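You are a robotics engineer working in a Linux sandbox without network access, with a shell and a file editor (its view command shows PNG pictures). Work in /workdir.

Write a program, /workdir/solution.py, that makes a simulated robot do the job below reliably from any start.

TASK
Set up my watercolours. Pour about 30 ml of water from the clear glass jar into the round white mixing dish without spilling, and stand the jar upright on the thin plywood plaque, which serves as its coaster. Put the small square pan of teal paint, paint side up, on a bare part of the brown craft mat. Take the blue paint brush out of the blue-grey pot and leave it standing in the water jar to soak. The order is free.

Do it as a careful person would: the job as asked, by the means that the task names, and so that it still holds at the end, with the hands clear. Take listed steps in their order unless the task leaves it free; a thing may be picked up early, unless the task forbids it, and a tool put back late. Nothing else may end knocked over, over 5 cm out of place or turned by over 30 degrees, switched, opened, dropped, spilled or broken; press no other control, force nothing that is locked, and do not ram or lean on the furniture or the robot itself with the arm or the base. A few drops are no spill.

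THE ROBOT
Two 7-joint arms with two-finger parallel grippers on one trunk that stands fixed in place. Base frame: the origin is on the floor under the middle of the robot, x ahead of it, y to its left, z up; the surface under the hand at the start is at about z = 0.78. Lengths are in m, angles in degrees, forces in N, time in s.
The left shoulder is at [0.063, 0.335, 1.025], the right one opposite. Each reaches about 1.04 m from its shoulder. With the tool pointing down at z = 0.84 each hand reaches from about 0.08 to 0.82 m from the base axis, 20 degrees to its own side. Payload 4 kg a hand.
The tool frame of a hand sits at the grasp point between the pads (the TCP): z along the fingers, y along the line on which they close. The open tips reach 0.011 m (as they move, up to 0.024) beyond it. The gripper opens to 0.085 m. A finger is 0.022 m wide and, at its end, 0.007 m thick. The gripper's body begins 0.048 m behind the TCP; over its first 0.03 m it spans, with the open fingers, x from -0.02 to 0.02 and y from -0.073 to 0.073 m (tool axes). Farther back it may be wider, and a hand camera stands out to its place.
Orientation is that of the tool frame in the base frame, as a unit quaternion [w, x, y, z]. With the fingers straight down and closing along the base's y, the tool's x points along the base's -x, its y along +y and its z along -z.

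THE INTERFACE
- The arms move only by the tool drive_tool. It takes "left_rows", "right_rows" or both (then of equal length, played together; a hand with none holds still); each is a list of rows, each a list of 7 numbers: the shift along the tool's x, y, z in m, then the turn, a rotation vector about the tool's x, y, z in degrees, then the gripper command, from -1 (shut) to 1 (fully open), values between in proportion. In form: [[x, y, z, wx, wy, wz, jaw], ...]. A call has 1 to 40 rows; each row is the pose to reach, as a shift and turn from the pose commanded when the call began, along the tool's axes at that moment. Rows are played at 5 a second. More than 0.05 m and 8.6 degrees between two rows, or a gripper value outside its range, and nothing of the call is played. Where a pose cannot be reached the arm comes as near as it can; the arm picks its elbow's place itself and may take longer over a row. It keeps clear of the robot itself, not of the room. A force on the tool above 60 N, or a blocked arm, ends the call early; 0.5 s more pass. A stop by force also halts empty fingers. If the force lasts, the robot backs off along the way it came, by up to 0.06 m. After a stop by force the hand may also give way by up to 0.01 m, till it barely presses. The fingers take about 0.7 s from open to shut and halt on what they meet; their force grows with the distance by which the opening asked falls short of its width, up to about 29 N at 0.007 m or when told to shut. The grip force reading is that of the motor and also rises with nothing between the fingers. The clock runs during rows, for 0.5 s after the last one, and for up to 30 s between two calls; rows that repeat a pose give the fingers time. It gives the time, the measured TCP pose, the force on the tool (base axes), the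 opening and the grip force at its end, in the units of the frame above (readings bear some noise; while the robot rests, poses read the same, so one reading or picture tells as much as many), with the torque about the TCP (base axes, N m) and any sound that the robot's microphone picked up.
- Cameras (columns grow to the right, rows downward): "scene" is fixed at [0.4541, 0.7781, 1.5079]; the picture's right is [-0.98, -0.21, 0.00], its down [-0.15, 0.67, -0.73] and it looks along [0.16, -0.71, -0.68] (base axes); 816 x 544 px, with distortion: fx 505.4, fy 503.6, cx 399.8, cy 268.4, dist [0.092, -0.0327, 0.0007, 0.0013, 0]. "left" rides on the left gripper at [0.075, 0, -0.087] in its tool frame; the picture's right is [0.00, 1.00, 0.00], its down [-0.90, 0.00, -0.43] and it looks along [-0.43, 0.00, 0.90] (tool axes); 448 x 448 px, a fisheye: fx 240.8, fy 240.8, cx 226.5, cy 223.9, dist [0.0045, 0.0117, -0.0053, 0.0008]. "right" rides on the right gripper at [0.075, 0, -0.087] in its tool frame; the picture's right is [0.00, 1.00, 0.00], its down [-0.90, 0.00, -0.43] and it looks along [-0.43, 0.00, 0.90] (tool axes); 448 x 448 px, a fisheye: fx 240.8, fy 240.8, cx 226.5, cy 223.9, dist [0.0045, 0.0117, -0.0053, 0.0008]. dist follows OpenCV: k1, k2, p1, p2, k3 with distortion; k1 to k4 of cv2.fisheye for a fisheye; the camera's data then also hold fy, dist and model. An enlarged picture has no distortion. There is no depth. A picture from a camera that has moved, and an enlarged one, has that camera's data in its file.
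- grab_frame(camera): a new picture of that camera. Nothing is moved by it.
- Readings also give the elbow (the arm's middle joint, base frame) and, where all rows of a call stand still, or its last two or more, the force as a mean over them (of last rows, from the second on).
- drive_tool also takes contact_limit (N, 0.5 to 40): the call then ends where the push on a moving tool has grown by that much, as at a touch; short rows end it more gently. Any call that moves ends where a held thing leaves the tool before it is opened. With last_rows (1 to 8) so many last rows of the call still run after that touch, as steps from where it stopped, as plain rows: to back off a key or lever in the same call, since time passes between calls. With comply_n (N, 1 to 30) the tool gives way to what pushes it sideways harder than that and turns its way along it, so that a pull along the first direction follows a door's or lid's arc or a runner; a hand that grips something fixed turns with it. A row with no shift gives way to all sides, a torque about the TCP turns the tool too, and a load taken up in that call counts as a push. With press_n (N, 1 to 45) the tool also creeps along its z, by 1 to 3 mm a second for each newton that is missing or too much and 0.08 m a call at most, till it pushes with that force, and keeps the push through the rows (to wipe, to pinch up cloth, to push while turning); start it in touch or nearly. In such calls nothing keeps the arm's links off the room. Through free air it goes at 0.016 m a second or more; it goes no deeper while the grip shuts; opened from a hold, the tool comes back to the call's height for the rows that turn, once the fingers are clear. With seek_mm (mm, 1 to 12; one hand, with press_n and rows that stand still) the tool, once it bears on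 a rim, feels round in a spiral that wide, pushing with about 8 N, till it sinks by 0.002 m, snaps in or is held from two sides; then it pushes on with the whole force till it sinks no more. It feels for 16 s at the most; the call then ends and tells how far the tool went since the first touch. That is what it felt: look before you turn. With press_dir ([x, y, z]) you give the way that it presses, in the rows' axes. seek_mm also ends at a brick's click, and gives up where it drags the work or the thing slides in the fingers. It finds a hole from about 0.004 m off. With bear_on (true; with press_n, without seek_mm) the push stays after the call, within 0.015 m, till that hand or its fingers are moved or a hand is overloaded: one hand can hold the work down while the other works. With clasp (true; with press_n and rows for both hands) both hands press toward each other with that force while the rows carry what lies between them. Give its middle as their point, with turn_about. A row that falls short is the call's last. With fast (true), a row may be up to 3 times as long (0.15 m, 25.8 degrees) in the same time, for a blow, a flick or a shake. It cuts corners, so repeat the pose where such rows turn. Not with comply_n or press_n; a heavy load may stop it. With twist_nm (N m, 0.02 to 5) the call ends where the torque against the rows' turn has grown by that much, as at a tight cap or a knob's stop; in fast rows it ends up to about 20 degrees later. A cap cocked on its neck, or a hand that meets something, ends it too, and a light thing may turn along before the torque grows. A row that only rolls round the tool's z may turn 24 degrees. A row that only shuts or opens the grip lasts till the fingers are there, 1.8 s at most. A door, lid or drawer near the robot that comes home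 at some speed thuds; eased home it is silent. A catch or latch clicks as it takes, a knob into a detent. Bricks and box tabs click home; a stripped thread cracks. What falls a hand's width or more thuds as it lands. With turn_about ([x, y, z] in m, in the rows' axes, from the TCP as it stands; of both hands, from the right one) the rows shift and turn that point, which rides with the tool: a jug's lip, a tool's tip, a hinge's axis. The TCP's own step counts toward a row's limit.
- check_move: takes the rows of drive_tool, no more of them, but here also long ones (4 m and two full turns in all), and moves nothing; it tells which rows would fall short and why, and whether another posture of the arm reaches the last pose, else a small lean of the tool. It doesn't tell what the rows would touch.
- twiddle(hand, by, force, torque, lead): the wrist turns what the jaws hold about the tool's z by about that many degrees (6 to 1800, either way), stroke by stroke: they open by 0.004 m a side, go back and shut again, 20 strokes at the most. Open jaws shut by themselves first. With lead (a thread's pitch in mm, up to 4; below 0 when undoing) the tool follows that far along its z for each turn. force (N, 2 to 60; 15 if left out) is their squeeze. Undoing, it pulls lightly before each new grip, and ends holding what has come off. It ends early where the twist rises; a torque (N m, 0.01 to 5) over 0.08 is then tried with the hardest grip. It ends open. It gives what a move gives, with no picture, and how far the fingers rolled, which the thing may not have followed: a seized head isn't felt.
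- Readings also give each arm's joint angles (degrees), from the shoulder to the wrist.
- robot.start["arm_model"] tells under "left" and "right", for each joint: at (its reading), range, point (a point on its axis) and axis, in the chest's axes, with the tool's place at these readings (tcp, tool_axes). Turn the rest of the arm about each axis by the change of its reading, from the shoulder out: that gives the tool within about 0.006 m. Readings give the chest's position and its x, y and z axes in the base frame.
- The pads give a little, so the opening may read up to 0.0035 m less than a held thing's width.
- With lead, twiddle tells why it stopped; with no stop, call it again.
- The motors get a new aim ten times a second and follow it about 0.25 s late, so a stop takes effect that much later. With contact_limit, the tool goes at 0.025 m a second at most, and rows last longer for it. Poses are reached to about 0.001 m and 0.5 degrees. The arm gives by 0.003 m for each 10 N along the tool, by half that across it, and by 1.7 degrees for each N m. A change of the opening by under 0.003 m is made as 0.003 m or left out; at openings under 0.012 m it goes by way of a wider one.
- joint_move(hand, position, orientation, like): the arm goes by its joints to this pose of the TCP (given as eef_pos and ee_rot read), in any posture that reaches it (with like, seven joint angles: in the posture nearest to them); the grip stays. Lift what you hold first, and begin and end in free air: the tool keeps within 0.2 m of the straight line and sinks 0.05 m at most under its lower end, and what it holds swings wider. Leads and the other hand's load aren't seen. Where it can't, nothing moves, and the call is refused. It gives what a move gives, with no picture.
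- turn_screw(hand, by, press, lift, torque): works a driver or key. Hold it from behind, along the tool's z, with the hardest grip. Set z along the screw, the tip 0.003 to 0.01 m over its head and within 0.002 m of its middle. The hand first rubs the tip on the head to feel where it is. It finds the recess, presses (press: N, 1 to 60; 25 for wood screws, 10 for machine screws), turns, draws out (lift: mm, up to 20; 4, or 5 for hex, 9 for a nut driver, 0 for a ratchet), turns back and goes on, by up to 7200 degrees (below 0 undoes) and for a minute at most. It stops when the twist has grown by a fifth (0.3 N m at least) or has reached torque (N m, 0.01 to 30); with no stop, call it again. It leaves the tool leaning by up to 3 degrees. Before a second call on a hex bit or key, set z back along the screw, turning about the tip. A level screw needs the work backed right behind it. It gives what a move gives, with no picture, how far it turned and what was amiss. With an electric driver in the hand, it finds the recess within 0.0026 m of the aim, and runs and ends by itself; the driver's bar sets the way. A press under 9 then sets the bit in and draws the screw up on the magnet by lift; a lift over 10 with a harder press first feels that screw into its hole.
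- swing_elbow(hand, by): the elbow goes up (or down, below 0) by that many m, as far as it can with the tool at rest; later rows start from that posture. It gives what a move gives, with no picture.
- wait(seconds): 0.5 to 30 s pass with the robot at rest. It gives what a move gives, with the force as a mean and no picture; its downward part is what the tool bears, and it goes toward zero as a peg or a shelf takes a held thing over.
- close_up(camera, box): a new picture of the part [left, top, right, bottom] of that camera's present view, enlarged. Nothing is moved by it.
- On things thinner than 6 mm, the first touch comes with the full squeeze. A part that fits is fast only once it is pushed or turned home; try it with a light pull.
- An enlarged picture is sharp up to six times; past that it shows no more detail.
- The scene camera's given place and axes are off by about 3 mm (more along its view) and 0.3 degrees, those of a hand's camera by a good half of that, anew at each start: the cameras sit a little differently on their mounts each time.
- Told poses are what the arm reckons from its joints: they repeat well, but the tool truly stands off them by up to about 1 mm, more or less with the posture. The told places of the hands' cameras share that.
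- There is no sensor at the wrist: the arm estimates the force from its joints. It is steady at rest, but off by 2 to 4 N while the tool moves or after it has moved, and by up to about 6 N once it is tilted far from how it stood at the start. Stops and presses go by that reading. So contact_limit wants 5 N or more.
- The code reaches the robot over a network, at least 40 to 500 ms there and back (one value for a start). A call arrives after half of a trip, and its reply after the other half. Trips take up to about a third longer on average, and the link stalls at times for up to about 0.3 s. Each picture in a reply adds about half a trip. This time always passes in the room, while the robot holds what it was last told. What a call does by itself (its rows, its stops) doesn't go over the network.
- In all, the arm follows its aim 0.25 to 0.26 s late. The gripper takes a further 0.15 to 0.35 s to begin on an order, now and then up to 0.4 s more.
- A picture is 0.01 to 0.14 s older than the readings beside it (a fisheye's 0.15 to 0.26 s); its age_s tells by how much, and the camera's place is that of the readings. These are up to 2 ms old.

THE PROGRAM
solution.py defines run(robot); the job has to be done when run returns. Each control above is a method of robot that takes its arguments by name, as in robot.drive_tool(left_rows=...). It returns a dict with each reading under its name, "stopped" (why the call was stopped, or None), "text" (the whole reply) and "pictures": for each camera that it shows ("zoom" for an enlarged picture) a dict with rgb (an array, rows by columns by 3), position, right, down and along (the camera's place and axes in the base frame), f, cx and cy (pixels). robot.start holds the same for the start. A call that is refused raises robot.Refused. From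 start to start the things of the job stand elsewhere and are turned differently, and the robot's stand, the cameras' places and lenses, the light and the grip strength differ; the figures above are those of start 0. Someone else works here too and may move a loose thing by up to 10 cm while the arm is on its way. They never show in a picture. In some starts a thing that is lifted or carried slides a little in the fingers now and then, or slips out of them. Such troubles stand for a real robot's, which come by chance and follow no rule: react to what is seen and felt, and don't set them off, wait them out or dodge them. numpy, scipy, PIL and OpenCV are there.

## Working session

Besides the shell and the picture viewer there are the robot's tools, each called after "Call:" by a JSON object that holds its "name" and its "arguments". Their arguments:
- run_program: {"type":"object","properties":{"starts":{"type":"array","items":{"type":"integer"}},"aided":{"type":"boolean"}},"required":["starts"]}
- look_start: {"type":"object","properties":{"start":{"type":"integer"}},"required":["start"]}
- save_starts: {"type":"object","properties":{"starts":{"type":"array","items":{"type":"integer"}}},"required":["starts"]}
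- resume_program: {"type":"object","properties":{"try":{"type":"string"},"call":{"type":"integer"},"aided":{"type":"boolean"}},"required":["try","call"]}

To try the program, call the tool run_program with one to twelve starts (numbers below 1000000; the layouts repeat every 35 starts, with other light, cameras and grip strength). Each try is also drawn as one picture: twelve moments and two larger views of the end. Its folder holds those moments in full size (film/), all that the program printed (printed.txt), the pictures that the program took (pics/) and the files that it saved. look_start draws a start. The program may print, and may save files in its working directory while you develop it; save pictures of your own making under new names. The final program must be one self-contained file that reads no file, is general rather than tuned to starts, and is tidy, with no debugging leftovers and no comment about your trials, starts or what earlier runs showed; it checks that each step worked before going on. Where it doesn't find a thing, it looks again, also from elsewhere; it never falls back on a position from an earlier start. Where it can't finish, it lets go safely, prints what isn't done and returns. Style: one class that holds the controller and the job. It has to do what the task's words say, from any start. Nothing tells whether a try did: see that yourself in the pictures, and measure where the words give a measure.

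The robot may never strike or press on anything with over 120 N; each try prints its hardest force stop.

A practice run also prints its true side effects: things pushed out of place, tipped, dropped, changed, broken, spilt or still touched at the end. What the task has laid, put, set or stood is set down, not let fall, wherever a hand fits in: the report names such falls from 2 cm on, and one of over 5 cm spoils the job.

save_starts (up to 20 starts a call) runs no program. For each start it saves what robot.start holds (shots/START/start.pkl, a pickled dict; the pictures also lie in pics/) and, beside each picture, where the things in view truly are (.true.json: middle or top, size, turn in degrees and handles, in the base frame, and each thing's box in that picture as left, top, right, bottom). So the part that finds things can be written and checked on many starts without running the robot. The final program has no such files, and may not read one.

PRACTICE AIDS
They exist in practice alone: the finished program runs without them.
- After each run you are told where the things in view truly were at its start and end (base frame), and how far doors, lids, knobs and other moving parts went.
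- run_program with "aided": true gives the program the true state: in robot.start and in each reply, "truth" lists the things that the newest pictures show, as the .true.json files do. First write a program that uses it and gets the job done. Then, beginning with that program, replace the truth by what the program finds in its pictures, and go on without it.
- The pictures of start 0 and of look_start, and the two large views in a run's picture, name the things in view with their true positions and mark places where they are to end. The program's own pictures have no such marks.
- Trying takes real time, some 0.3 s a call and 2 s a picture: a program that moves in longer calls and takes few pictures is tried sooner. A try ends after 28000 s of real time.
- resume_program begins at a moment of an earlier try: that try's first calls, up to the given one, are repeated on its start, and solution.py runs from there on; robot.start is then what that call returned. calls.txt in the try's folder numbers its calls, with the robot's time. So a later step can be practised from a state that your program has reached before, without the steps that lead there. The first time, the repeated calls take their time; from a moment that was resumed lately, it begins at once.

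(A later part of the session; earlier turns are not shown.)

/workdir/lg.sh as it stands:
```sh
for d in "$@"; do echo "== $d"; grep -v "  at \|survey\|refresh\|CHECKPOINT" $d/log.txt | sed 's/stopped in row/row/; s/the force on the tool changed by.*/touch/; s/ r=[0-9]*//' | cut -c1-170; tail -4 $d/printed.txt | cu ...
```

```bash
cd /workdir; grep -v "survey\|CHECKPOINT\|brush jar\|brush pot" runs/020_start72/log.txt | sed 's/ r=[0-9]*//' | cut -c1-190 | sed -n 1,175p
```

```text
[9 t=20] step place_pan
[11 t=34] choose left 0 0.616 0.0 True
[12 t=38]   at left [0.4168 0.2103 0.9139] 30 [6.0, 19.6, -15.9, 110.5, 6.7, 50.8, -55.4] F [0.9, -0.2, -0.1] 0.0851
[13 t=38] near pan [0. 1.] 0.94
[13 t=38] locate pan [0.3 0.7] 1.0
[14 t=40]   at left [0.4168 0.2098 0.844 ] 29 [8.2, 27.2, -13.7, 115.7, 9.8, 38.5, -57.4] F [0.2, -1.1, 0.0] 0.0851
[15 t=40] near pan [0.3 0.7] 0.94
[15 t=40] locate pan [0.4 0.2] 1.0
[16 t=44]   at left [0.4165 0.2097 0.8042] 29 [10.2, 31.7, -11.4, 118.6, 12.0, 30.3, -59.1] F [0.3, -0.4, 0.0] 0.0851
[18 t=48]   at left [0.416  0.2095 0.8218] 29 [9.2, 29.7, -12.5, 117.2, 10.7, 34.3, -57.8] F [0.7, -0.8, -1.3] 0.0502
[20 t=48] refresh dish [0.6 5.6] 0.5
[20 t=48] refresh jar [-0.8  2.2] 0.54
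[20 t=48] refresh plaque [-1. -0.] 0.89
[20 t=48] refresh pot [0.8 1.8] 0.71
[21 t=48] choose left 75 1.238 0.0 True
[22 t=53] STOP drive_tool stopped in row 16 (left hand): the held thing left the tool; the commanded pose is now the measured one
[22 t=53]   at left [0.5689 0.3449 0.8226] 12 [-12.6, 42.8, -17.9, 90.3, 16.0, 49.8, -23.6] F [-0.4, -1.2, 0.1] 0.037
[22 t=53] TROUBLE the left hand was stopped: stopped in row 16 (left hand): the held thing left the tool; the commanded pose is now the measured one
[24 t=57]   at left [0.5691 0.3449 0.8983] 12 [-13.3, 36.6, -19.3, 85.6, 13.4, 60.2, -21.4] F [0.2, -1.3, -0.7] 0.068
[33 t=66] step place_pan
[35 t=76] choose left 0 0.168 0.0 True
[36 t=80]   at left [0.5218 0.3074 0.9134] 12 [-1.4, 28.6, -6.0, 94.7, 3.4, 56.9, -17.6] F [0.9, 0.2, -1.2] 0.0851
[37 t=80] near pan [1. 1.] 0.93
[37 t=80] locate pan [0.1 0.7] 1.0
[38 t=83]   at left [0.5206 0.3078 0.8441] 14 [-0.6, 34.5, -4.8, 99.7, 3.7, 46.3, -19.6] F [0.0, 1.0, -0.4] 0.0851
[39 t=83] near pan [0.1 0.7] 0.94
[39 t=83] locate pan [0.4 0.1] 1.0
[40 t=86]   at left [0.5218 0.3076 0.8038] 14 [-0.1, 38.5, -4.1, 101.8, 4.0, 39.7, -20.2] F [0.4, 0.2, 0.3] 0.0851
[42 t=90]   at left [0.5209 0.3076 0.8217] 14 [-0.3, 36.5, -4.3, 101.2, 3.8, 42.3, -20.0] F [0.7, 0.4, -1.1] 0.0502
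[44 t=90] refresh dish [-2.8  0.2] 0.66
[44 t=90] refresh jar [0.4 1.4] 0.92
[44 t=90] refresh plaque [-1.1 -0.1] 0.89
[44 t=90] refresh pot [0.7 1.7] 0.71
[45 t=90] choose left 43 1.018 0.0 True
[46 t=96]   at left [0.6487 0.4438 0.8224] 0 [-14.9, 51.5, -7.9, 68.7, 7.0, 60.2, 6.8] F [0.8, -0.5, -0.4] 0.0502
[47 t=98]   at left [0.6475 0.4438 0.811 ] 0 [-14.8, 52.2, -7.6, 69.5, 7.0, 58.8, 6.3] F [0.2, -0.8, -0.3] 0.0502
[48 t=100] STOP drive_tool stopped in row 6 (left hand): the force on the tool changed by as much as was asked; the commanded pose now lies on the row's line, as far along as the tool got
[49 t=102] STOP drive_tool stopped in row 6 (left hand): the force on the tool changed by as much as was asked; the commanded pose now lies on the row's line, as far along as the tool got
[50 t=104] STOP drive_tool stopped in row 6 (left hand): the force on the tool changed by as much as was asked; the commanded pose now lies on the row's line, as far along as the tool got
[50 t=104]   lowered 6.7 F [0.6, -0.6, 1.0]
[52 t=108]   at left [0.6477 0.4435 0.8861] 0 [-14.7, 47.2, -7.7, 64.9, 6.2, 68.2, 6.8] F [-0.1, -0.3, -0.2] 0.068
[61 t=118] step handle_jar
[63 t=127] choose left 10 0.984 0.0 True
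[64 t=133]   at left [ 0.4795 -0.0893  0.9322] -80 [-13.8, 53.1, -62.0, 110.9, -14.5, 1.7, 74.6] F [-1.2, -0.7, -0.7] 0.0848
[65 t=133] near jar [-0.5  0.5] 1.0
[66 t=133] gauge True [ 0.2 -1.2 -1.4] tilt 0.0 0 ml 141.1 [1.   0.86]
[67 t=136]   at left [ 0.4832 -0.1243  0.8827] -80 [-6.8, 59.7, -58.2, 108.1, -12.6, -3.5, 75.2] F [0.0, -1.7, -0.9] 0.0848
[68 t=136] gauge True [ 0.2 -1.2 -0.9] tilt 0.0 0 ml 140.5 [1.   0.84]
[69 t=140]   at left [ 0.4912 -0.1728  0.8496] -80 [0.6, 65.0, -55.5, 102.2, -11.5, -6.3, 74.9] F [-0.2, -1.3, -0.8] 0.0848
[72 t=146] gauge False [ 0.4 -1.5 -1.2] tilt 0.5 0 ml 139.6 [1.   0.74]
[73 t=149]   at left [ 0.4931 -0.1721  0.8685] -80 [0.6, 62.0, -55.3, 102.0, -12.5, -4.3, 73.6] F [-0.3, -0.1, -0.7] 0.0736
[75 t=149] refresh dish [-28.2 110.8] 0.36
[75 t=149] refresh pan [-1.  0.] 0.47
[75 t=149] refresh plaque [ 2.9 -0.1] 0.92
[75 t=149] refresh pot [2.5 1.5] 0.71
[76 t=149] choose left 10 1.463 0.0 True
[77 t=156]   at left [0.4965 0.1661 0.8688] -80 [-51.0, 64.4, -63.6, 114.3, -2.9, 22.8, 92.7] F [0.3, -0.3, -1.7] 0.0736
[79 t=160] gauge False [ 0.5 -2.4 -2.1] tilt 0.7 0 ml 136.7 [0.95 0.76]
[79 t=160] ready [ -0.4   0.7 -19.5] [-0.2 -0.2 -0. ]
[79 t=160] TROUBLE the jar has slid too far in the fingers to pour from
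[80 t=160] choose left 85 1.985 0.133 True
[81 t=164]   at left [0.4966 0.1857 0.8864] -80 [-54.1, 62.5, -64.9, 113.0, -3.2, 27.4, 92.4] F [-0.8, -1.9, -3.5] 0.0736
[82 t=166]   at left [0.4961 0.1856 0.8757] -81 [-53.7, 63.5, -64.2, 113.5, -2.4, 26.0, 93.1] F [-0.4, -1.5, -2.8] 0.0736
[83 t=169] STOP drive_tool stopped in row 9 (left hand): the force on the tool changed by as much as was asked; the commanded pose now lies on the row's line, as far along as the tool got
[83 t=169]   lowered 0.0 F [0.8, 0.0, -3.4]
[85 t=173]   at left [0.486  0.2463 0.9122] -80 [-63.2, 60.5, -67.5, 110.6, -2.3, 37.7, 93.9] F [-1.1, -1.9, -1.2] 0.0851
[94 t=186] step handle_jar
[96 t=195] choose left 11 2.565 0.0 True
[97 t=201]   at left [0.4759 0.2698 0.9321] -75 [-42.8, 35.3, -21.0, 114.6, -52.6, 57.2, 138.8] F [-0.5, -1.5, -0.2] 0.0851
[98 t=201] near jar [-0.8 -1.8] 1.0
[99 t=201] gauge True [ 0.  -1.6 -0.3] tilt 0.0 0 ml 141.5 [0.96 0.84]
[100 t=204]   at left [0.4847 0.2344 0.8834] -75 [-39.2, 42.1, -23.5, 117.3, -58.6, 47.5, 145.5] F [-0.7, -0.1, -0.3] 0.0851
[101 t=204] gauge True [ 0.3 -1.8 -0.6] tilt 0.0 0 ml 141.1 [0.97 0.82]
[102 t=209]   at left [0.4981 0.1863 0.8495] -75 [-34.7, 48.5, -27.5, 117.9, -66.4, 38.6, 151.7] F [-0.6, -0.6, -2.4] 0.0851
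[105 t=215] gauge False [ 0.3 -2.3 -0.5] tilt 0.7 0 ml 137.7 [0.92 0.77]
[106 t=217]   at left [0.4979 0.1868 0.8661] -75 [-34.7, 45.8, -27.4, 117.8, -65.1, 40.3, 148.7] F [0.1, -0.7, -4.4] 0.0736
[108 t=217] refresh dish [ 0.5 -0.5] 0.94
[108 t=217] refresh pan [-1.  0.] 0.47
[108 t=217] refresh plaque [-1.1  1.9] 0.88
[108 t=217] refresh pot [0.4 1.4] 0.71
[109 t=217] choose left 10 1.502 0.109 True
[110 t=222]   at left [0.497  0.1671 0.8703] -80 [-31.3, 45.8, -27.0, 115.1, -61.1, 42.2, 145.0] F [-0.9, -1.9, -4.6] 0.0736
[112 t=225] gauge False [ 0.3 -1.5 -1.3] tilt 0.3 0 ml 138.4 [1.   0.78]
[112 t=225] ready [-0.2  0.1 -1. ] [-0.1  0.3 -0. ]
[113 t=225] near dish [ 0.5 -0.5] 0.93
[113 t=225] locate dish [ 0.7 -0.5] 0.98
[113 t=225] prepour left -80.0 139.563
[114 t=231]   at left [0.5087 0.1008 0.8729] -80 [33.4, 35.9, 11.0, 90.3, -8.8, 54.2, 60.6] F [0.6, -1.1, -4.5] 0.0736
[115 t=231] gauge False [ 0.5  0.8 -1.2] tilt 55.3 54 ml 323.2 [0.88]
[115 t=231] ready [-0.1  0.1 -0.3] [0.1 1.8 0. ]
[116 t=231] near dish [1.3 0.1] 0.76
[118 t=240]   at left [0.498  0.1636 0.8696] -79 [-31.1, 46.2, -27.5, 114.6, -60.3, 41.9, 143.7] F [-0.3, -1.5, -3.8] 0.0736
[120 t=244] gauge False [ 0.9 -0.9 -0.8] tilt 0.3 0 ml 108.3 [0.99 0.76]
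[120 t=244] ready [-0.4  0.1 -0.7] [-0.1  0.7 -0. ]
[120 t=244] poured left 31.272
[122 t=244] refresh dish [1.3 0.1] 0.93
[122 t=244] refresh pan [-1.  0.] 0.46
[122 t=244] refresh plaque [-1.1  1.9] 0.88
[122 t=244] refresh pot [0.4 1.4] 0.72
[123 t=244] choose left 10 0.004 0.0 True
[124 t=254]   at left [ 0.4057 -0.2985  0.8747] -80 [45.5, 47.6, -9.2, 98.8, -129.2, 24.3, 154.5] F [0.2, -1.9, -2.9] 0.0733
[126 t=257] gauge False [ 0.9 -1.2 -1.8] tilt 1.4 1 ml 108.6 [1.   0.84]
[126 t=257] ready [-1.9  0.1 -2. ] [-0.  -0.4 -0. ]
[128 t=257] near plaque [ 4.9 -6.1] 0.4
[128 t=257] TROUBLE the plaque is not where it was
[129 t=257] choose left 0 1.348 0.128 True
[130 t=264]   at left [ 0.3456 -0.4191  0.8684] -80 [60.9, 53.9, -5.8, 82.5, -132.1, 13.4, 146.1] F [0.1, -1.3, -3.4] 0.0733
[131 t=265]   at left [ 0.3454 -0.4195  0.8583] -80 [61.1, 54.8, -5.5, 82.2, -132.0, 13.7, 145.8] F [-0.1, -0.8, -3.6] 0.0733
[132 t=268]   lowered -0.5 F [0.2, -0.6, -2.4]
[134 t=271]   at left [ 0.3357 -0.3592  0.8932] -80 [62.0, 45.8, -0.6, 95.7, -136.5, 19.9, 148.8] F [-0.3, -1.6, -1.0] 0.0851
[143 t=288] step handle_jar
[145 t=296] choose left 11 0.753 0.0 True
[146 t=303]   at left [ 0.3254 -0.337   0.9318] -75 [74.6, 39.5, 14.8, 101.5, 43.4, -21.7, -42.1] F [0.4, -1.2, -1.2] 0.0851
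[147 t=303] near jar [ 0.2 -0.8] 1.0
[148 t=303] gauge True [ 1.1 -1.2 -1.7] tilt 0.0 0 ml 109.5 [1.   0.82]
[149 t=306]   at left [ 0.3352 -0.3703  0.8836] -75 [74.2, 47.8, 14.8, 95.4, 40.2, -24.1, -40.6] F [0.7, -1.0, -1.2] 0.0851
[150 t=306] gauge True [ 0.9 -1.1 -1.4] tilt 0.0 0 ml 109.2 [1.   0.62]
[151 t=310]   at left [ 0.348  -0.4173  0.8489] -75 [73.2, 55.5, 12.9, 84.7, 41.8, -20.9, -43.4] F [0.3, -1.5, -0.7] 0.0851
[154 t=316] gauge False [ 1.3 -1.2 -2.5] tilt 0.1 0 ml 108.9 [1.   0.76]
[155 t=318]   at left [ 0.348  -0.417   0.8676] -75 [71.3, 53.3, 9.7, 84.3, 45.1, -17.8, -44.6] F [-0.7, -2.6, -3.3] 0.0723
[157 t=318] refresh dish [-0.1  6.7] 0.35
[157 t=318] refresh pan [-1. -2.] 0.49
[157 t=318] refresh plaque [-1.2 -0.2] 0.72
[157 t=318] refresh pot [ 0.2 -0.8] 0.73
[158 t=318] choose left 11 0.003 0.081 True
[159 t=324]   at left [ 0.4052 -0.2982  0.8738] -75 [63.2, 46.8, 14.7, 101.4, 47.9, -33.5, -38.8] F [-0.1, -0.5, -0.8] 0.0733
[161 t=327] gauge False [ 1.6 -0.9 -2.6] tilt 0.3 0 ml 110.0 [1.   0.55]
[161 t=327] ready [  3.9   0.5 -24.8] [-0.1  0.  -0. ]
[163 t=327] near plaque [ -19.2 -106.2] 0.34
[163 t=327] TROUBLE the plaque is not where it was
[164 t=327] choose left 13 1.267 0.0 True
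[165 t=334]   at left [ 0.3648 -0.42    0.8917] -75 [68.8, 51.7, 7.5, 81.9, 54.4, -15.0, -52.0] F [0.7, -2.1, -3.5] 0.0733
[166 t=336]   at left [ 0.3663 -0.4181  0.8804] -76 [68.7, 52.8, 8.2, 82.1, 53.6, -16.5, -50.9] F [0.2, -1.6, -2.9] 0.0733
[167 t=338]   lowered -0.1 F [-0.5, -0.4, -1.1]
[169 t=342]   at left [ 0.3495 -0.3595  0.9148] -75 [71.8, 44.0, 13.7, 95.6, 47.8, -21.9, -46.0] F [-0.6, -1.9, -1.4] 0.0851
[178 t=354] step handle_jar
[180 t=362] choose left 10 0.767 0.0 True
[181 t=369]   at left [ 0.3533 -0.3415  0.9315] -80 [46.9, 43.4, -19.9, 95.8, 36.6, -11.3, -14.4] F [-0.4, -1.6, -0.1] 0.0851
[182 t=369] near jar [0.5 0.5] 1.0
[183 t=369] gauge True [ 0.7 -1.4 -1.7] tilt 0.0 0 ml 109.6 [1.   0.83]
[184 t=372]   at left [ 0.3587 -0.3745  0.8837] -80 [51.2, 50.5, -15.8, 90.3, 34.2, -13.7, -12.8] F [-1.7, -1.3, -0.4] 0.0851
[185 t=372] gauge True [ 0.4 -0.9 -1.8] tilt 0.0 0 ml 109.2 [1.   0.67]
[186 t=376]   at left [ 0.3668 -0.4218  0.8487] -80 [53.5, 58.3, -16.3, 79.8, 34.5, -10.6, -12.6] F [-0.6, -2.1, -0.9] 0.0851
[189 t=381] gauge False [ 1.1 -1.4 -2.2] tilt 0.2 0 ml 109.1 [1.   0.72]
[190 t=384]   at left [ 0.3674 -0.4222  0.8668] -80 [52.1, 56.9, -19.0, 79.1, 35.8, -7.5, -12.5] F [0.2, -2.4, -4.3] 0.0719
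[192 t=384] refresh dish [  40.5 -106.7] 0.3
[192 t=384] refresh pan [-1.  0.] 0.51
[192 t=384] refresh plaque [-1.2 -0.2] 0.84
[192 t=384] refresh pot [-1.9 -0.9] 0.62
[193 t=384] choose left 10 0.05 0.036 True
[194 t=390]   at left [ 0.442  -0.2372  0.8736] -80 [26.4, 49.2, -25.9, 102.3, 53.6, -19.4, -14.5] F [-1.1, -1.5, -4.5] 0.0719
[196 t=394] gauge False [ 0.3 -1.2 -1.8] tilt 0.2 0 ml 108.1 [1.   0.76]
[196 t=394] ready [-0.3  0.5 -0.1] [-0.1 -0.3 -0. ]
[198 t=394] near plaque [-1.2 -0.2] 0.48
[199 t=397]   at left [ 0.4402 -0.2369  0.8599] -80 [28.1, 50.2, -23.1, 103.2, 50.7, -22.6, -11.7] F [0.0, -1.5, -3.8] 0.0719
[200 t=400]   lowered 0.1 F [0.3, -2.5, -0.1]
[202 t=404]   at left [ 0.43   -0.1769  0.8946] -80 [20.0, 43.1, -26.8, 111.9, 55.4, -22.9, -13.6] F [0.2, -3.7, -1.9] 0.0851
[203 t=406] TROUBLE it found no way there; nothing moved
[211 t=416] step soak_brush
[213 t=425] choose right 6 2.355 0.0 True
[214 t=432]   at right [ 0.62   -0.1803  1.0274] 104 [15.5, 35.5, -21.6, 67.6, 36.5, 78.7, 65.5] F [0.6, 0.3, -1.2] 0.0551
[216 t=432] near pot [-2.1  0.9] 0.86
[219 t=435]   at right [ 0.6273 -0.1917  0.9903] 105 [13.8, 37.0, -21.2, 71.7, 37.1, 73.0, 64.8] F [1.5, 0.9, 0.2] 0.0551
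[220 t=439]   at right [ 0.642  -0.2091  0.9368] 105 [12.1, 40.4, -19.8, 75.6, 39.1, 65.7, 63.0] F [0.4, 1.3, 0.2] 0.0551
[222 t=445]   at right [ 0.6429 -0.2088  1.0576] 105 [12.7, 36.1, -21.2, 60.4, 35.4, 82.8, 73.2] F [1.3, 1.1, -1.6] 0.0099
[224 t=445] brush hand [-1.3  2.1 -0.3] tilt 25.9 26 hd -91 0.8
[225 t=445] choose right 153 1.26 0.0 True
[226 t=451]   at right [ 0.4426 -0.2941  1.0613] 90 [8.3, 17.4, -19.2, 88.9, 26.4, 87.5, 58.2] F [0.8, 0.1, -0.7] 0.0099
[228 t=451] near jar [0.2 0.2] 0.95
[230 t=451] brush hand [-0.8  3.7 -2.5] tilt 25.1 22 hd -90 0.84
[231 t=454]   at right [ 0.443  -0.293   1.0646] 90 [10.3, 18.3, -19.1, 88.2, 28.4, 89.4, 56.3] F [0.5, -0.1, -1.0] 0.0099
[234 t=465]   at right [ 0.4431 -0.246   1.018 ] 90 [15.5, 23.7, -21.3, 90.1, 29.7, 86.4, 46.9] F [1.4, 0.5, -0.9] 0.0548
[243 t=476] end 31.271979782061422 []
```

View /workdir/runs/020_start72/film.png

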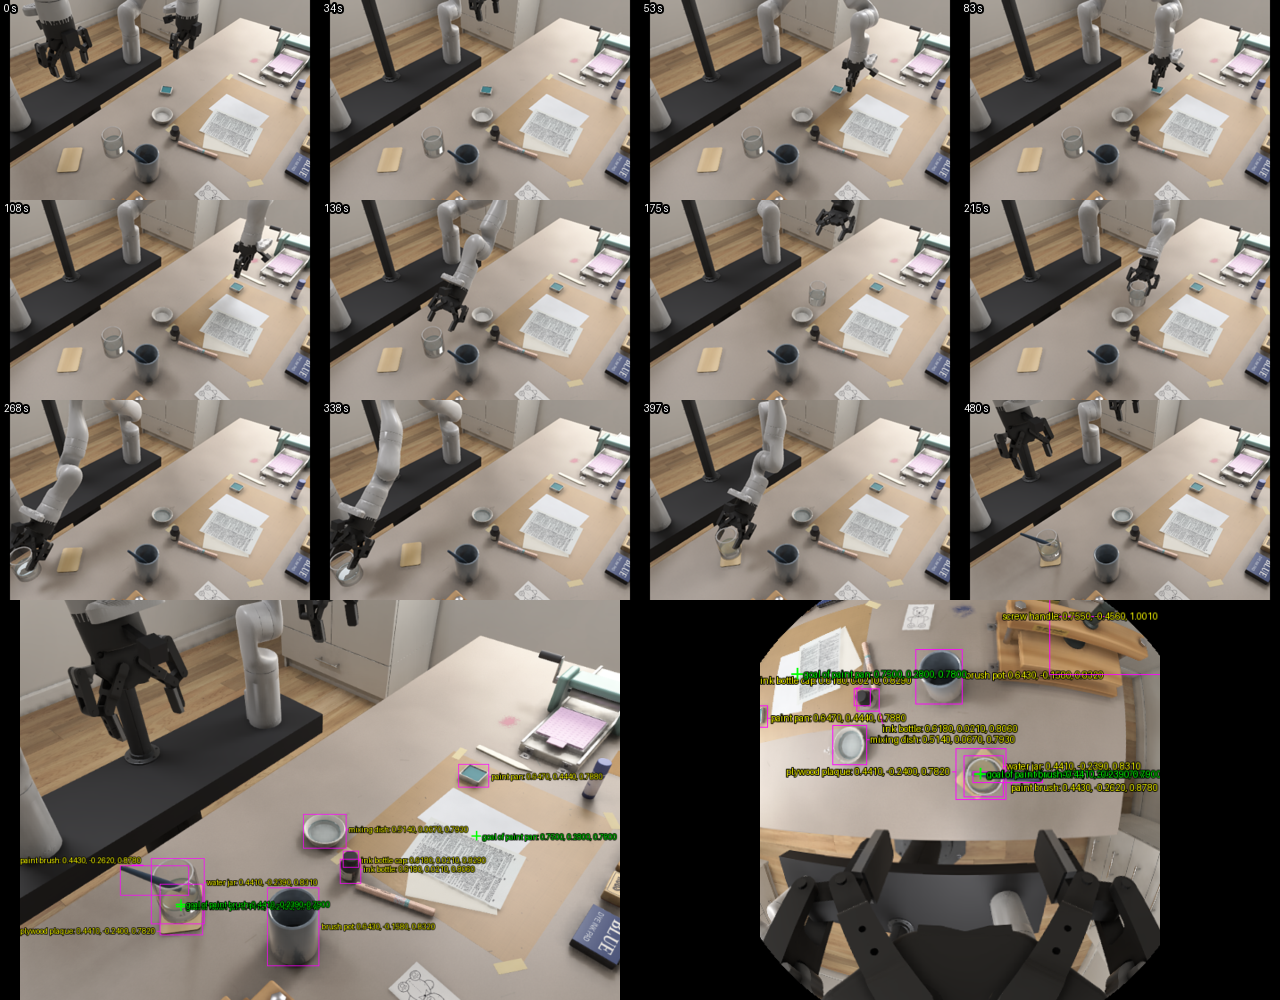

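```bash
cd /workdir && sed -n 200,208p runs/020_start72/calls.txt | cut -c1-200; for k in 73 75; do echo == $k; grep -v "survey\|CHECKPOINT\|  at \|refresh\|near pan\|locate pan" runs/020_start$k/log.txt | sed 's/ r=[0-9]*//; s/the force on the tool changed by.*/touch/' | cut -c1-150; done
```

```text
200 399.8 s drive_tool
201 401.7 s drive_tool
202 403.8 s drive_tool
203 406.5 s drive_tool
204 410.9 s joint_move
205 415.5 s joint_move
206 415.8 s grab_frame
207 416.1 s grab_frame
208 418.1 s close_up
== 73
[7 t=20] brush jar [-162.8  128.9   -3. ] tilt 31.1 26 hd 79 0.01
[9 t=20] brush pot [-0.6  2.9 -1.5] tilt 26.5 26 hd -91 0.91
[9 t=20] step place_pan
[11 t=32] choose left 0 2.634 0.0 True
[21 t=44] choose left 63 0.905 0.0 True
[24 t=55]   lowered 1.0 F [-0.7, 0.8, 3.3]
[33 t=69] brush jar [-161.5  130.2   -2.3] tilt 31.0 26 hd 80 0.02
[35 t=69] brush pot [ 0.5  1.5 -2.7] tilt 25.9 26 hd -91 0.91
[35 t=69] step handle_jar
[37 t=77] choose left 9 1.612 0.0 True
[39 t=83] near jar [-1.6 -1.6] 1.0
[40 t=83] gauge True [-0.9 -2.3 -1.1] tilt 0.0 0 ml 142.9 [1.   0.85]
[42 t=86] gauge True [-0.9 -2.1 -1.7] tilt 0.1 0 ml 142.7 [1.   0.83]
[46 t=94] gauge False [-1.2 -2.  -2. ] tilt 0.9 0 ml 139.9 [1.   0.73]
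[50 t=96] choose left 7 2.859 0.109 True
[53 t=107] gauge False [-1.1 -1.8 -3. ] tilt 1.1 0 ml 137.5 [1.   0.72]
[53 t=107] ready [ 0.4  0.2 -0.2] [-0.3 -0.1 -0. ]
[54 t=107] near dish [-0.8  0.2] 0.92
[54 t=107] locate dish [-0.6 -0.6] 0.97
[54 t=107] prepour left -95.0 139.911
[56 t=112] gauge False [-1.   1.3 -3. ] tilt 55.2 54 ml 323.2 [0.87]
[56 t=112] ready [ 0.9  0.7 -0.6] [-0.1  1.5  0. ]
[57 t=112] near dish [ 0. -2.] 0.74
[61 t=124] gauge False [-0.9 -2.4 -2.5] tilt 0.8 0 ml 110.9 [1.   0.69]
[61 t=124] ready [ 0.8  0.5 -0.2] [-0.2  0.2 -0. ]
[61 t=124] poured left 29.055
[64 t=124] choose left 10 0.155 0.133 True
[67 t=137] gauge False [-1.6 -1.8 -1.9] tilt 0.8 0 ml 110.0 [1.  0.8]
[67 t=137] ready [-0.   0.2 -0.2] [-0.3 -0.  -0. ]
[69 t=137] near plaque [-16.1 -16.1] 0.44
[70 t=137] choose left 10 0.012 0.005 True
[73 t=144] gauge False [-0.8 -1.8 -2.3] tilt 0.5 0 ml 111.5 [1.   0.76]
[73 t=144] ready [0.4 0.6 0. ] [0.  0.2 0. ]
[75 t=144] near plaque [  9.9 -24.1] 0.43
[76 t=144] choose left 10 0.017 0.0 True
[79 t=152] gauge False [-0.9 -2.5 -2.3] tilt 0.8 0 ml 110.3 [1.   0.72]
[79 t=152] ready [ 0.5  0.4 -0.4] [-0.1 -0.  -0. ]
[81 t=152] near plaque [-0.1 -4.1] 0.48
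[82 t=152] choose left 10 0.021 0.0 True
[85 t=160] gauge False [-0.5 -2.6 -2.2] tilt 1.2 0 ml 110.4 [1.   0.71]
[85 t=160] ready [ 0.3  0.4 -0.2] [-0.1  0.  -0. ]
[87 t=160] near plaque [-0.2 -2.2] 0.5
[89 t=164]   lowered 0.2 F [1.7, -1.2, 1.2]
[98 t=180] brush jar [-135.2 -125.8   -2.3] tilt 31.0 26 hd 80 0.0
[100 t=180] brush pot [-0.2  2.4 -1. ] tilt 25.6 26 hd -91 0.89
[100 t=180] step soak_brush
[102 t=187] choose right 6 2.505 0.0 True
[105 t=194] near pot [0.5 1.5] 0.86
[107 t=194] brush pot [0.5 1.4 0.8] tilt 26.1 26 hd -90 0.92
[113 t=206] brush hand [0.2 0.9 1.4] tilt 26.5 26 hd -90 0.8
[114 t=206] choose right 151 1.436 0.0 True
[117 t=211] near jar [0.2 0.2] 0.91
[119 t=211] brush hand [0.1 0.  0.7] tilt 21.6 22 hd -110 0.8
[130 t=234] brush jar [ 1.8  2.9 -0.6] tilt 31.0 31 hd -111 1.0
[132 t=234] brush pot [126.  192.2   0.5] tilt 23.3 31 hd -171 0.13
[136 t=243] end 29.054646791669697 []
== 75
[7 t=21] brush jar [-131.9  220.1   -2.2] tilt 30.5 26 hd -119 0.01
[9 t=21] brush pot [1.1 1.5 1.9] tilt 26.0 26 hd -92 0.95
[9 t=21] step place_pan
[11 t=34] choose left 0 0.453 0.0 True
[21 t=47] choose left 19 2.041 0.0 True
[24 t=58]   lowered 1.4 F [-1.9, 0.1, 6.1]
[33 t=74] brush jar [-100.9  248.    -3. ] tilt 30.9 26 hd 18 0.01
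[35 t=74] brush pot [1.2 2.4 2.6] tilt 25.9 26 hd -92 0.95
[35 t=74] step handle_jar
[37 t=83] choose left 14 1.363 0.0 True
[39 t=89] near jar [-0.6  0.4] 1.0
[40 t=89] gauge True [-1.9  1.5  2.2] tilt 0.0 0 ml 141.0 [1.   0.91]
[42 t=91] gauge True [-2.3  1.5  2.3] tilt 0.0 0 ml 141.0 [0.99 0.92]
[46 t=101] gauge False [-2.8  0.8  2.6] tilt 0.6 0 ml 140.2 [1.  0.7]
[50 t=103] choose left 7 2.311 0.182 True
[53 t=113] gauge False [-2.   1.2  1.9] tilt 1.1 0 ml 133.1 [0.99 0.61]
[53 t=113] ready [ 1.7 -0.  -0.3] [-0.6 -0.9 -0. ]
[54 t=113] near dish [-1.8  0.2] 0.92
[54 t=113] locate dish [-0.8  1.2] 0.92
[54 t=113] prepour left -95.0 140.152
[56 t=118] gauge False [-1.6  0.5  3.3] tilt 54.4 54 ml 323.2 [0.82]
[56 t=118] ready [ 1.4 -0.3 -0.4] [-0.5  0.7  0. ]
[57 t=118] near dish [  7.8 121.8] 0.79
[60 t=128] gauge False [-1.8  1.3  2.1] tilt 1.3 1 ml 137.5 [1.  0.7]
[60 t=128] ready [ 1.5 -0.5 -0.4] [-0.2 -0.8 -0. ]
[63 t=128] choose left 7 1.997 0.117 True
[66 t=136] gauge False [-2.6  1.2  1.7] tilt 1.6 0 ml 133.6 [0.98 0.68]
[66 t=136] ready [ 1.5 -0.2 -0.4] [-0.6 -1.4 -0. ]
[67 t=136] near dish [-2.2 -0.2] 0.91
[67 t=136] locate dish [-0.8  0.2] 0.84
[67 t=136] prepour left -95.0 140.152
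[69 t=142] gauge False [-2.2 -0.4  3.5] tilt 54.3 54 ml 323.2 [0.79]
[69 t=142] ready [ 1.4 -0.5 -0.4] [-0.5  0.6  0. ]
[70 t=142] near dish [  7.8 120.8] 0.79
[73 t=151] gauge False [-1.8  1.6  1.1] tilt 1.2 0 ml 137.1 [1.  0.7]
[73 t=151] ready [ 1.4 -0.4 -0.7] [-0.2 -0.9 -0. ]
[76 t=151] choose left 7 1.989 0.109 True
[79 t=160] gauge False [-2.4  1.5  1. ] tilt 1.2 0 ml 137.1 [0.99 0.7 ]
[79 t=160] ready [ 1.6 -0.4 -0.6] [-0.2 -0.9 -0. ]
[80 t=160] near dish [-2.2 -1.2] 0.9
[80 t=160] locate dish [-1.   0.5] 0.83
[80 t=160] prepour left -95.0 140.152
[82 t=166] gauge False [-2.   0.3  3.4] tilt 54.2 54 ml 323.2 [0.78]
[82 t=166] ready [ 1.2 -0.2 -0.4] [-0.4  0.6  0. ]
[83 t=166] near dish [-0.3  1.1] 0.73
[87 t=178] gauge False [-1.9  2.   2.1] tilt 1.4 1 ml 108.8 [0.99 0.65]
[87 t=178] ready [ 1.4 -0.4 -0.3] [-0.1 -0.6 -0. ]
[87 t=178] poured left 31.378
[90 t=178] choose left 11 0.209 0.118 True
[93 t=191] gauge False [-1.9  0.9  2.4] tilt 1.2 1 ml 109.4 [1.   0.73]
[93 t=191] ready [ 0.8 -0.5 -0.2] [-0.  -0.7 -0. ]
[95 t=191] near plaque [-2.1  2.9] 0.63
[97 t=196]   lowered 1.0 F [-1.2, -2.6, 3.2]
[106 t=213] brush jar [-168.5  -80.8   -2.1] tilt 31.0 26 hd 110 0.0
[108 t=213] brush pot [1.2 2.6 2.7] tilt 25.9 26 hd -92 0.94
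[108 t=213] step soak_brush
[110 t=221] choose right 12 3.789 0.0 True
[113 t=229] near pot [-1.5  1.5] 0.8
[115 t=229] brush pot [-1.2  1.5  1. ] tilt 25.7 26 hd -90 0.92
[121 t=241] brush hand [-0.7  1.8 -1.5] tilt 27.5 26 hd -87 0.9
[122 t=241] choose right 153 1.937 0.0 True
[125 t=247] near jar [-0.8  0.2] 0.93
[127 t=247] brush hand [-1.  -1.4 -3.2] tilt 19.4 20 hd -91 0.82
[138 t=272] brush jar [-0.8  4.2 -0.2] tilt 30.9 31 hd -92 0.71
[140 t=272] brush pot [139.2 143.7   1.8] tilt 25.7 31 hd -152 0.07
[144 t=282] end 31.37816427166922 []
```

```bash
cd /workdir && for k in 77 78 79 80 81; do echo == $k; grep  "gauge\|ready\|near plaque\|near jar\|near pot\|near dish\|lowered\|brush hand\|STOP\|cm\|False$" runs/020_start$k/log.txt | sed 's/ r=[0-9]*//; s/ t=[0-9]*//; s/the force on the tool changed by.*/touch/; s/stopped in//' | cut -c1-100 | tr '\n' ';' | sed 's/  */ /g'; echo; done
```

```text
== 77
[24] lowered 0.4 F [1.0, -1.5, 4.8];[39] near jar [ 2.4 -0.6] 1.0;[40] gauge True [ 0.8 -1.7 -1.8] tilt 0.0 0 ml 141.3 [1. 0.87];[42] gauge True [ 0.8 -1.5 -2. ] tilt 0.0 0 ml 141.2 [1. 0.88];[46] gauge False [ 1.1 -1.9 -1.9] tilt 0.5 0 ml 139.7 [1. 0.68];[53] gauge False [ 2.2 -0.5 -2.2] tilt 0.7 1 ml 138.7 [1. 0.7];[53] ready [-1.2 0.2 -2.7] [0.2 0.2 0. ];[54] near dish [2.2 1.2] 0.94;[56] gauge False [ 1.6 3.5 -3.4] tilt 55.0 54 ml 323.2 [0.8];[56] ready [ 0.6 -0.1 -1.9] [0.3 1.1 0. ];[57] near dish [3. 1.6] 0.78;[61] gauge False [ 2.5 -0.4 -2.6] tilt 0.3 0 ml 109.2 [1. 0.71];[61] ready [-0.1 -0.3 0.2] [-0. 0. -0.];[67] gauge False [ 1.7 -1. -2.3] tilt 0.8 0 ml 110.7 [1. 0.74];[67] ready [-0.2 -0.1 0.2] [-0. -0.1 -0. ];[69] near plaque [ 1.9 -4.1] 0.55;[71] lowered 0.0 F [-2.2, -1.0, 1.3];[87] near pot [0.5 1.5] 0.84;[95] brush hand [-0.1 2.1 1.7] tilt 24.2 21 hd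 -90 0.81;[99] near jar [ 3.2 -0.8] 0.92;[101] brush hand [ 2.2 1.1 -0.8] tilt 22.2 20 hd -159 0.8;
== 78
[23] lowered 0.4 F [0.3, -1.0, 2.6];[38] near jar [-1.6 2.4] 1.0;[39] gauge True [-1. 1.9 -0.8] tilt 0.0 0 ml 141.6 [1. 0.84];[41] gauge True [-1.2 2.1 -0.5] tilt 0.0 0 ml 141.3 [1. 0.83];[45] gauge False [-1.1 2.2 -0.9] tilt 0.7 0 ml 138.6 [1. 0.72];[52] gauge False [-1.4 1.3 -1.6] tilt 0.5 1 ml 133.2 [1. 0.62];[52] ready [ 0.5 0.3 -0.5] [-0.4 -0. -0. ];[53] near dish [-0.8 3.2] 0.93;[55] gauge False [0. 2.3 0.9] tilt 55.0 55 ml 323.2 [0.81];[55] ready [ 0.8 0.2 -0.9] [0. 1.2 0. ];[56] near dish [0.4 1.7] 0.7;[60] gauge False [-0.5 2.5 -1.3] tilt 0.8 1 ml 109.2 [0.99 0.68];[60] ready [ 0.6 0.4 -0.1] [0.2 0.7 0. ];[66] gauge False [-1.3 1.9 -1.4] tilt 0.4 0 ml 107.0 [1. 0.82];[66] ready [ 0.5 0.5 -0.2] [0.1 0.4 0. ];[68] near plaque [-0.1 0.9] 0.59;[70] lowered 0.2 F [1.1, 2.6, 1.1];[86] near pot [-1.5 1.5] 0.84;[94] brush hand [1. 2.8 0.9] tilt 27.4 26 hd -89 0.72;[98] near jar [-0.8 -0.8] 0.95;[100] brush hand [ 0.2 -0.5 -1.4] tilt 20.1 21 hd -99 0.85;
== 79
[24] lowered 0.9 F [0.4, 0.4, 4.7];[39] near jar [2.4 0.4] 1.0;[40] gauge True [ 1.6 -0.5 -3.3] tilt 0.0 0 ml 140.6 [1. 0.91];[42] gauge True [ 1.8 -0.3 -2.7] tilt 0.0 0 ml 140.5 [1. 0.86];[46] gauge False [ 1.8 -0.1 -2.7] tilt 0.5 0 ml 139.6 [1. 0.74];[53] gauge False [ 2.4 0. -3.9] tilt 0.8 0 ml 137.4 [0.93 0.76];[53] ready [ 0.1 -0.6 -0.2] [ 0.3 -0. 0. ];[54] near dish [0.2 3.2] 0.93;[56] gauge False [ 1.6 3.3 -1. ] tilt 55.8 55 ml 323.2 [0.86];[56] ready [ 0. -0.5 0.3] [0.5 1.7 0. ];[57] near dish [1.7 3.9] 0.75;[61] gauge False [ 1.6 0.2 -4.5] tilt 0.5 0 ml 111.6 [0.99 0.75];[61] ready [-0. -0.6 -0.3] [0.3 0.1 0. ];[68] gauge False [ 0.7 -0.9 -3.5] tilt 0.7 0 ml 112.1 [1. 0.75];[68] ready [-0.1 -0.6 -0.9]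 [ 0.1 -0. 0. ];[70] near plaque [ 1.9 -1.1] 0.5;[72] lowered 0.8 F [-6.1, 1.3, 3.0];[88] near pot [-3.5 -2.5] 0.81;[96] brush hand [ 0.7 -2.8 -3.8] tilt 26.6 28 hd -94 0.92;[100] near jar [-2.8 -1.8] 0.91;[102] brush hand [-1.9 -2.7 -5.6] tilt 21.7 24 hd -160 0.82;
== 80
[25] lowered 0.7 F [0.9, 0.7, 5.3];[40] near jar [0.4 1.4] 1.0;[41] gauge True [0.7 1.6 0.8] tilt 0.0 0 ml 140.8 [1. 0.84];[43] gauge True [0.2 1.4 1.3] tilt 0.0 0 ml 140.6 [1. 0.81];[47] gauge False [0.9 1.1 1.1] tilt 0.3 0 ml 139.9 [1. 0.7];[55] gauge False [0.3 1.9 0.3] tilt 0.7 0 ml 138.3 [0.93 0.74];[55] ready [ 0. 0.4 -0.6] [ 0. -0.3 -0. ];[56] near dish [0.2 2.2] 0.92;[58] gauge False [1.3 1.9 1.2] tilt 55.1 55 ml 323.2 [0.8];[58] ready [ 0.5 0.5 -1.9] [0.2 0.8 0. ];[59] near dish [1.7 0.7] 0.72;[63] gauge False [1. 2.1 0.8] tilt 0.2 0 ml 113.5 [1. 0.69];[63] ready [-0.1 0.4 -0.4] [ 0.2 -0. 0. ];[70] gauge False [1.1 1.8 0.6] tilt 1.1 0 ml 110.7 [1. 0.78];[70] ready [-0.2 0.6 -0.6] [ 0.1 -0.4 0. ];[72] near plaque [1.9 1.9] 0.58;[74] lowered 0.3 F [0.3, 1.1, 4.2];[90] near pot [0.5 1.5] 0.87;[98] brush hand [ 0.8 0.8 -1.7] tilt 26.7 26 hd -89 0.7;[102] near jar [ 0.7 -0.3] 0.94;[104] brush hand [ 1.2 0.1 -3.5] tilt 20.6 21 hd -82 0.78;
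== 81
[24] lowered 0.6 F [0.5, 0.8, 4.9];[39] near jar [-1.6 -1.6] 1.0;[40] gauge True [-1.5 -1.5 -0.6] tilt 0.0 0 ml 141.4 [1. 0.88];[42] gauge True [-1.5 -0.9 -0.5] tilt 0.0 0 ml 140.8 [1. 0.87];[46] gauge False [-1.7 -1.7 -0.6] tilt 0.4 0 ml 140.2 [1. 0.71];[53] gauge False [-1.3 -1.1 -0.7] tilt 0.0 0 ml 138.7 [0.99 0.72];[53] ready [ 0.4 0.3 -0.4] [-0.2 0.1 -0. ];[54] near dish [-0.8 -0.8] 0.94;[56] gauge False [-1.2 -0.5 0.7] tilt 53.9 54 ml 323.2 [0.61];[56] ready [-0.8 0.4 0.3] [0. 0.2 0. ];[57] near dish [-0.7 -1.8] 0.78;[61] gauge False [-1.5 -1.6 -1.2] tilt 0.6 0 ml 110.4 [1. 0.71];[61] ready [ 0.6 -0.2 -0.5] [-0.1 0.3 -0. ];[67] gauge False [-1.6 -1.7 -1.1] tilt 0.2 0 ml 109.0 [1. 0.73];[67] ready [ 0.7 -0. -0.1] [-0.2 -0. -0. ];[69] near plaque [-2.1 -1.1] 0.48;[71] lowered 0.5 F [-1.0, 2.5, 1.9];[87] near pot [-3.5 1.5] 0.82;[95] brush hand [-2.4 0.7 2.1] tilt 26.3 27 hd -93 0.99;[99] near jar [-0.8 1.2] 0.91;[101] brush hand [-0.3 0.4 -4.9] tilt 20.3 22 hd -134 0.89;
```

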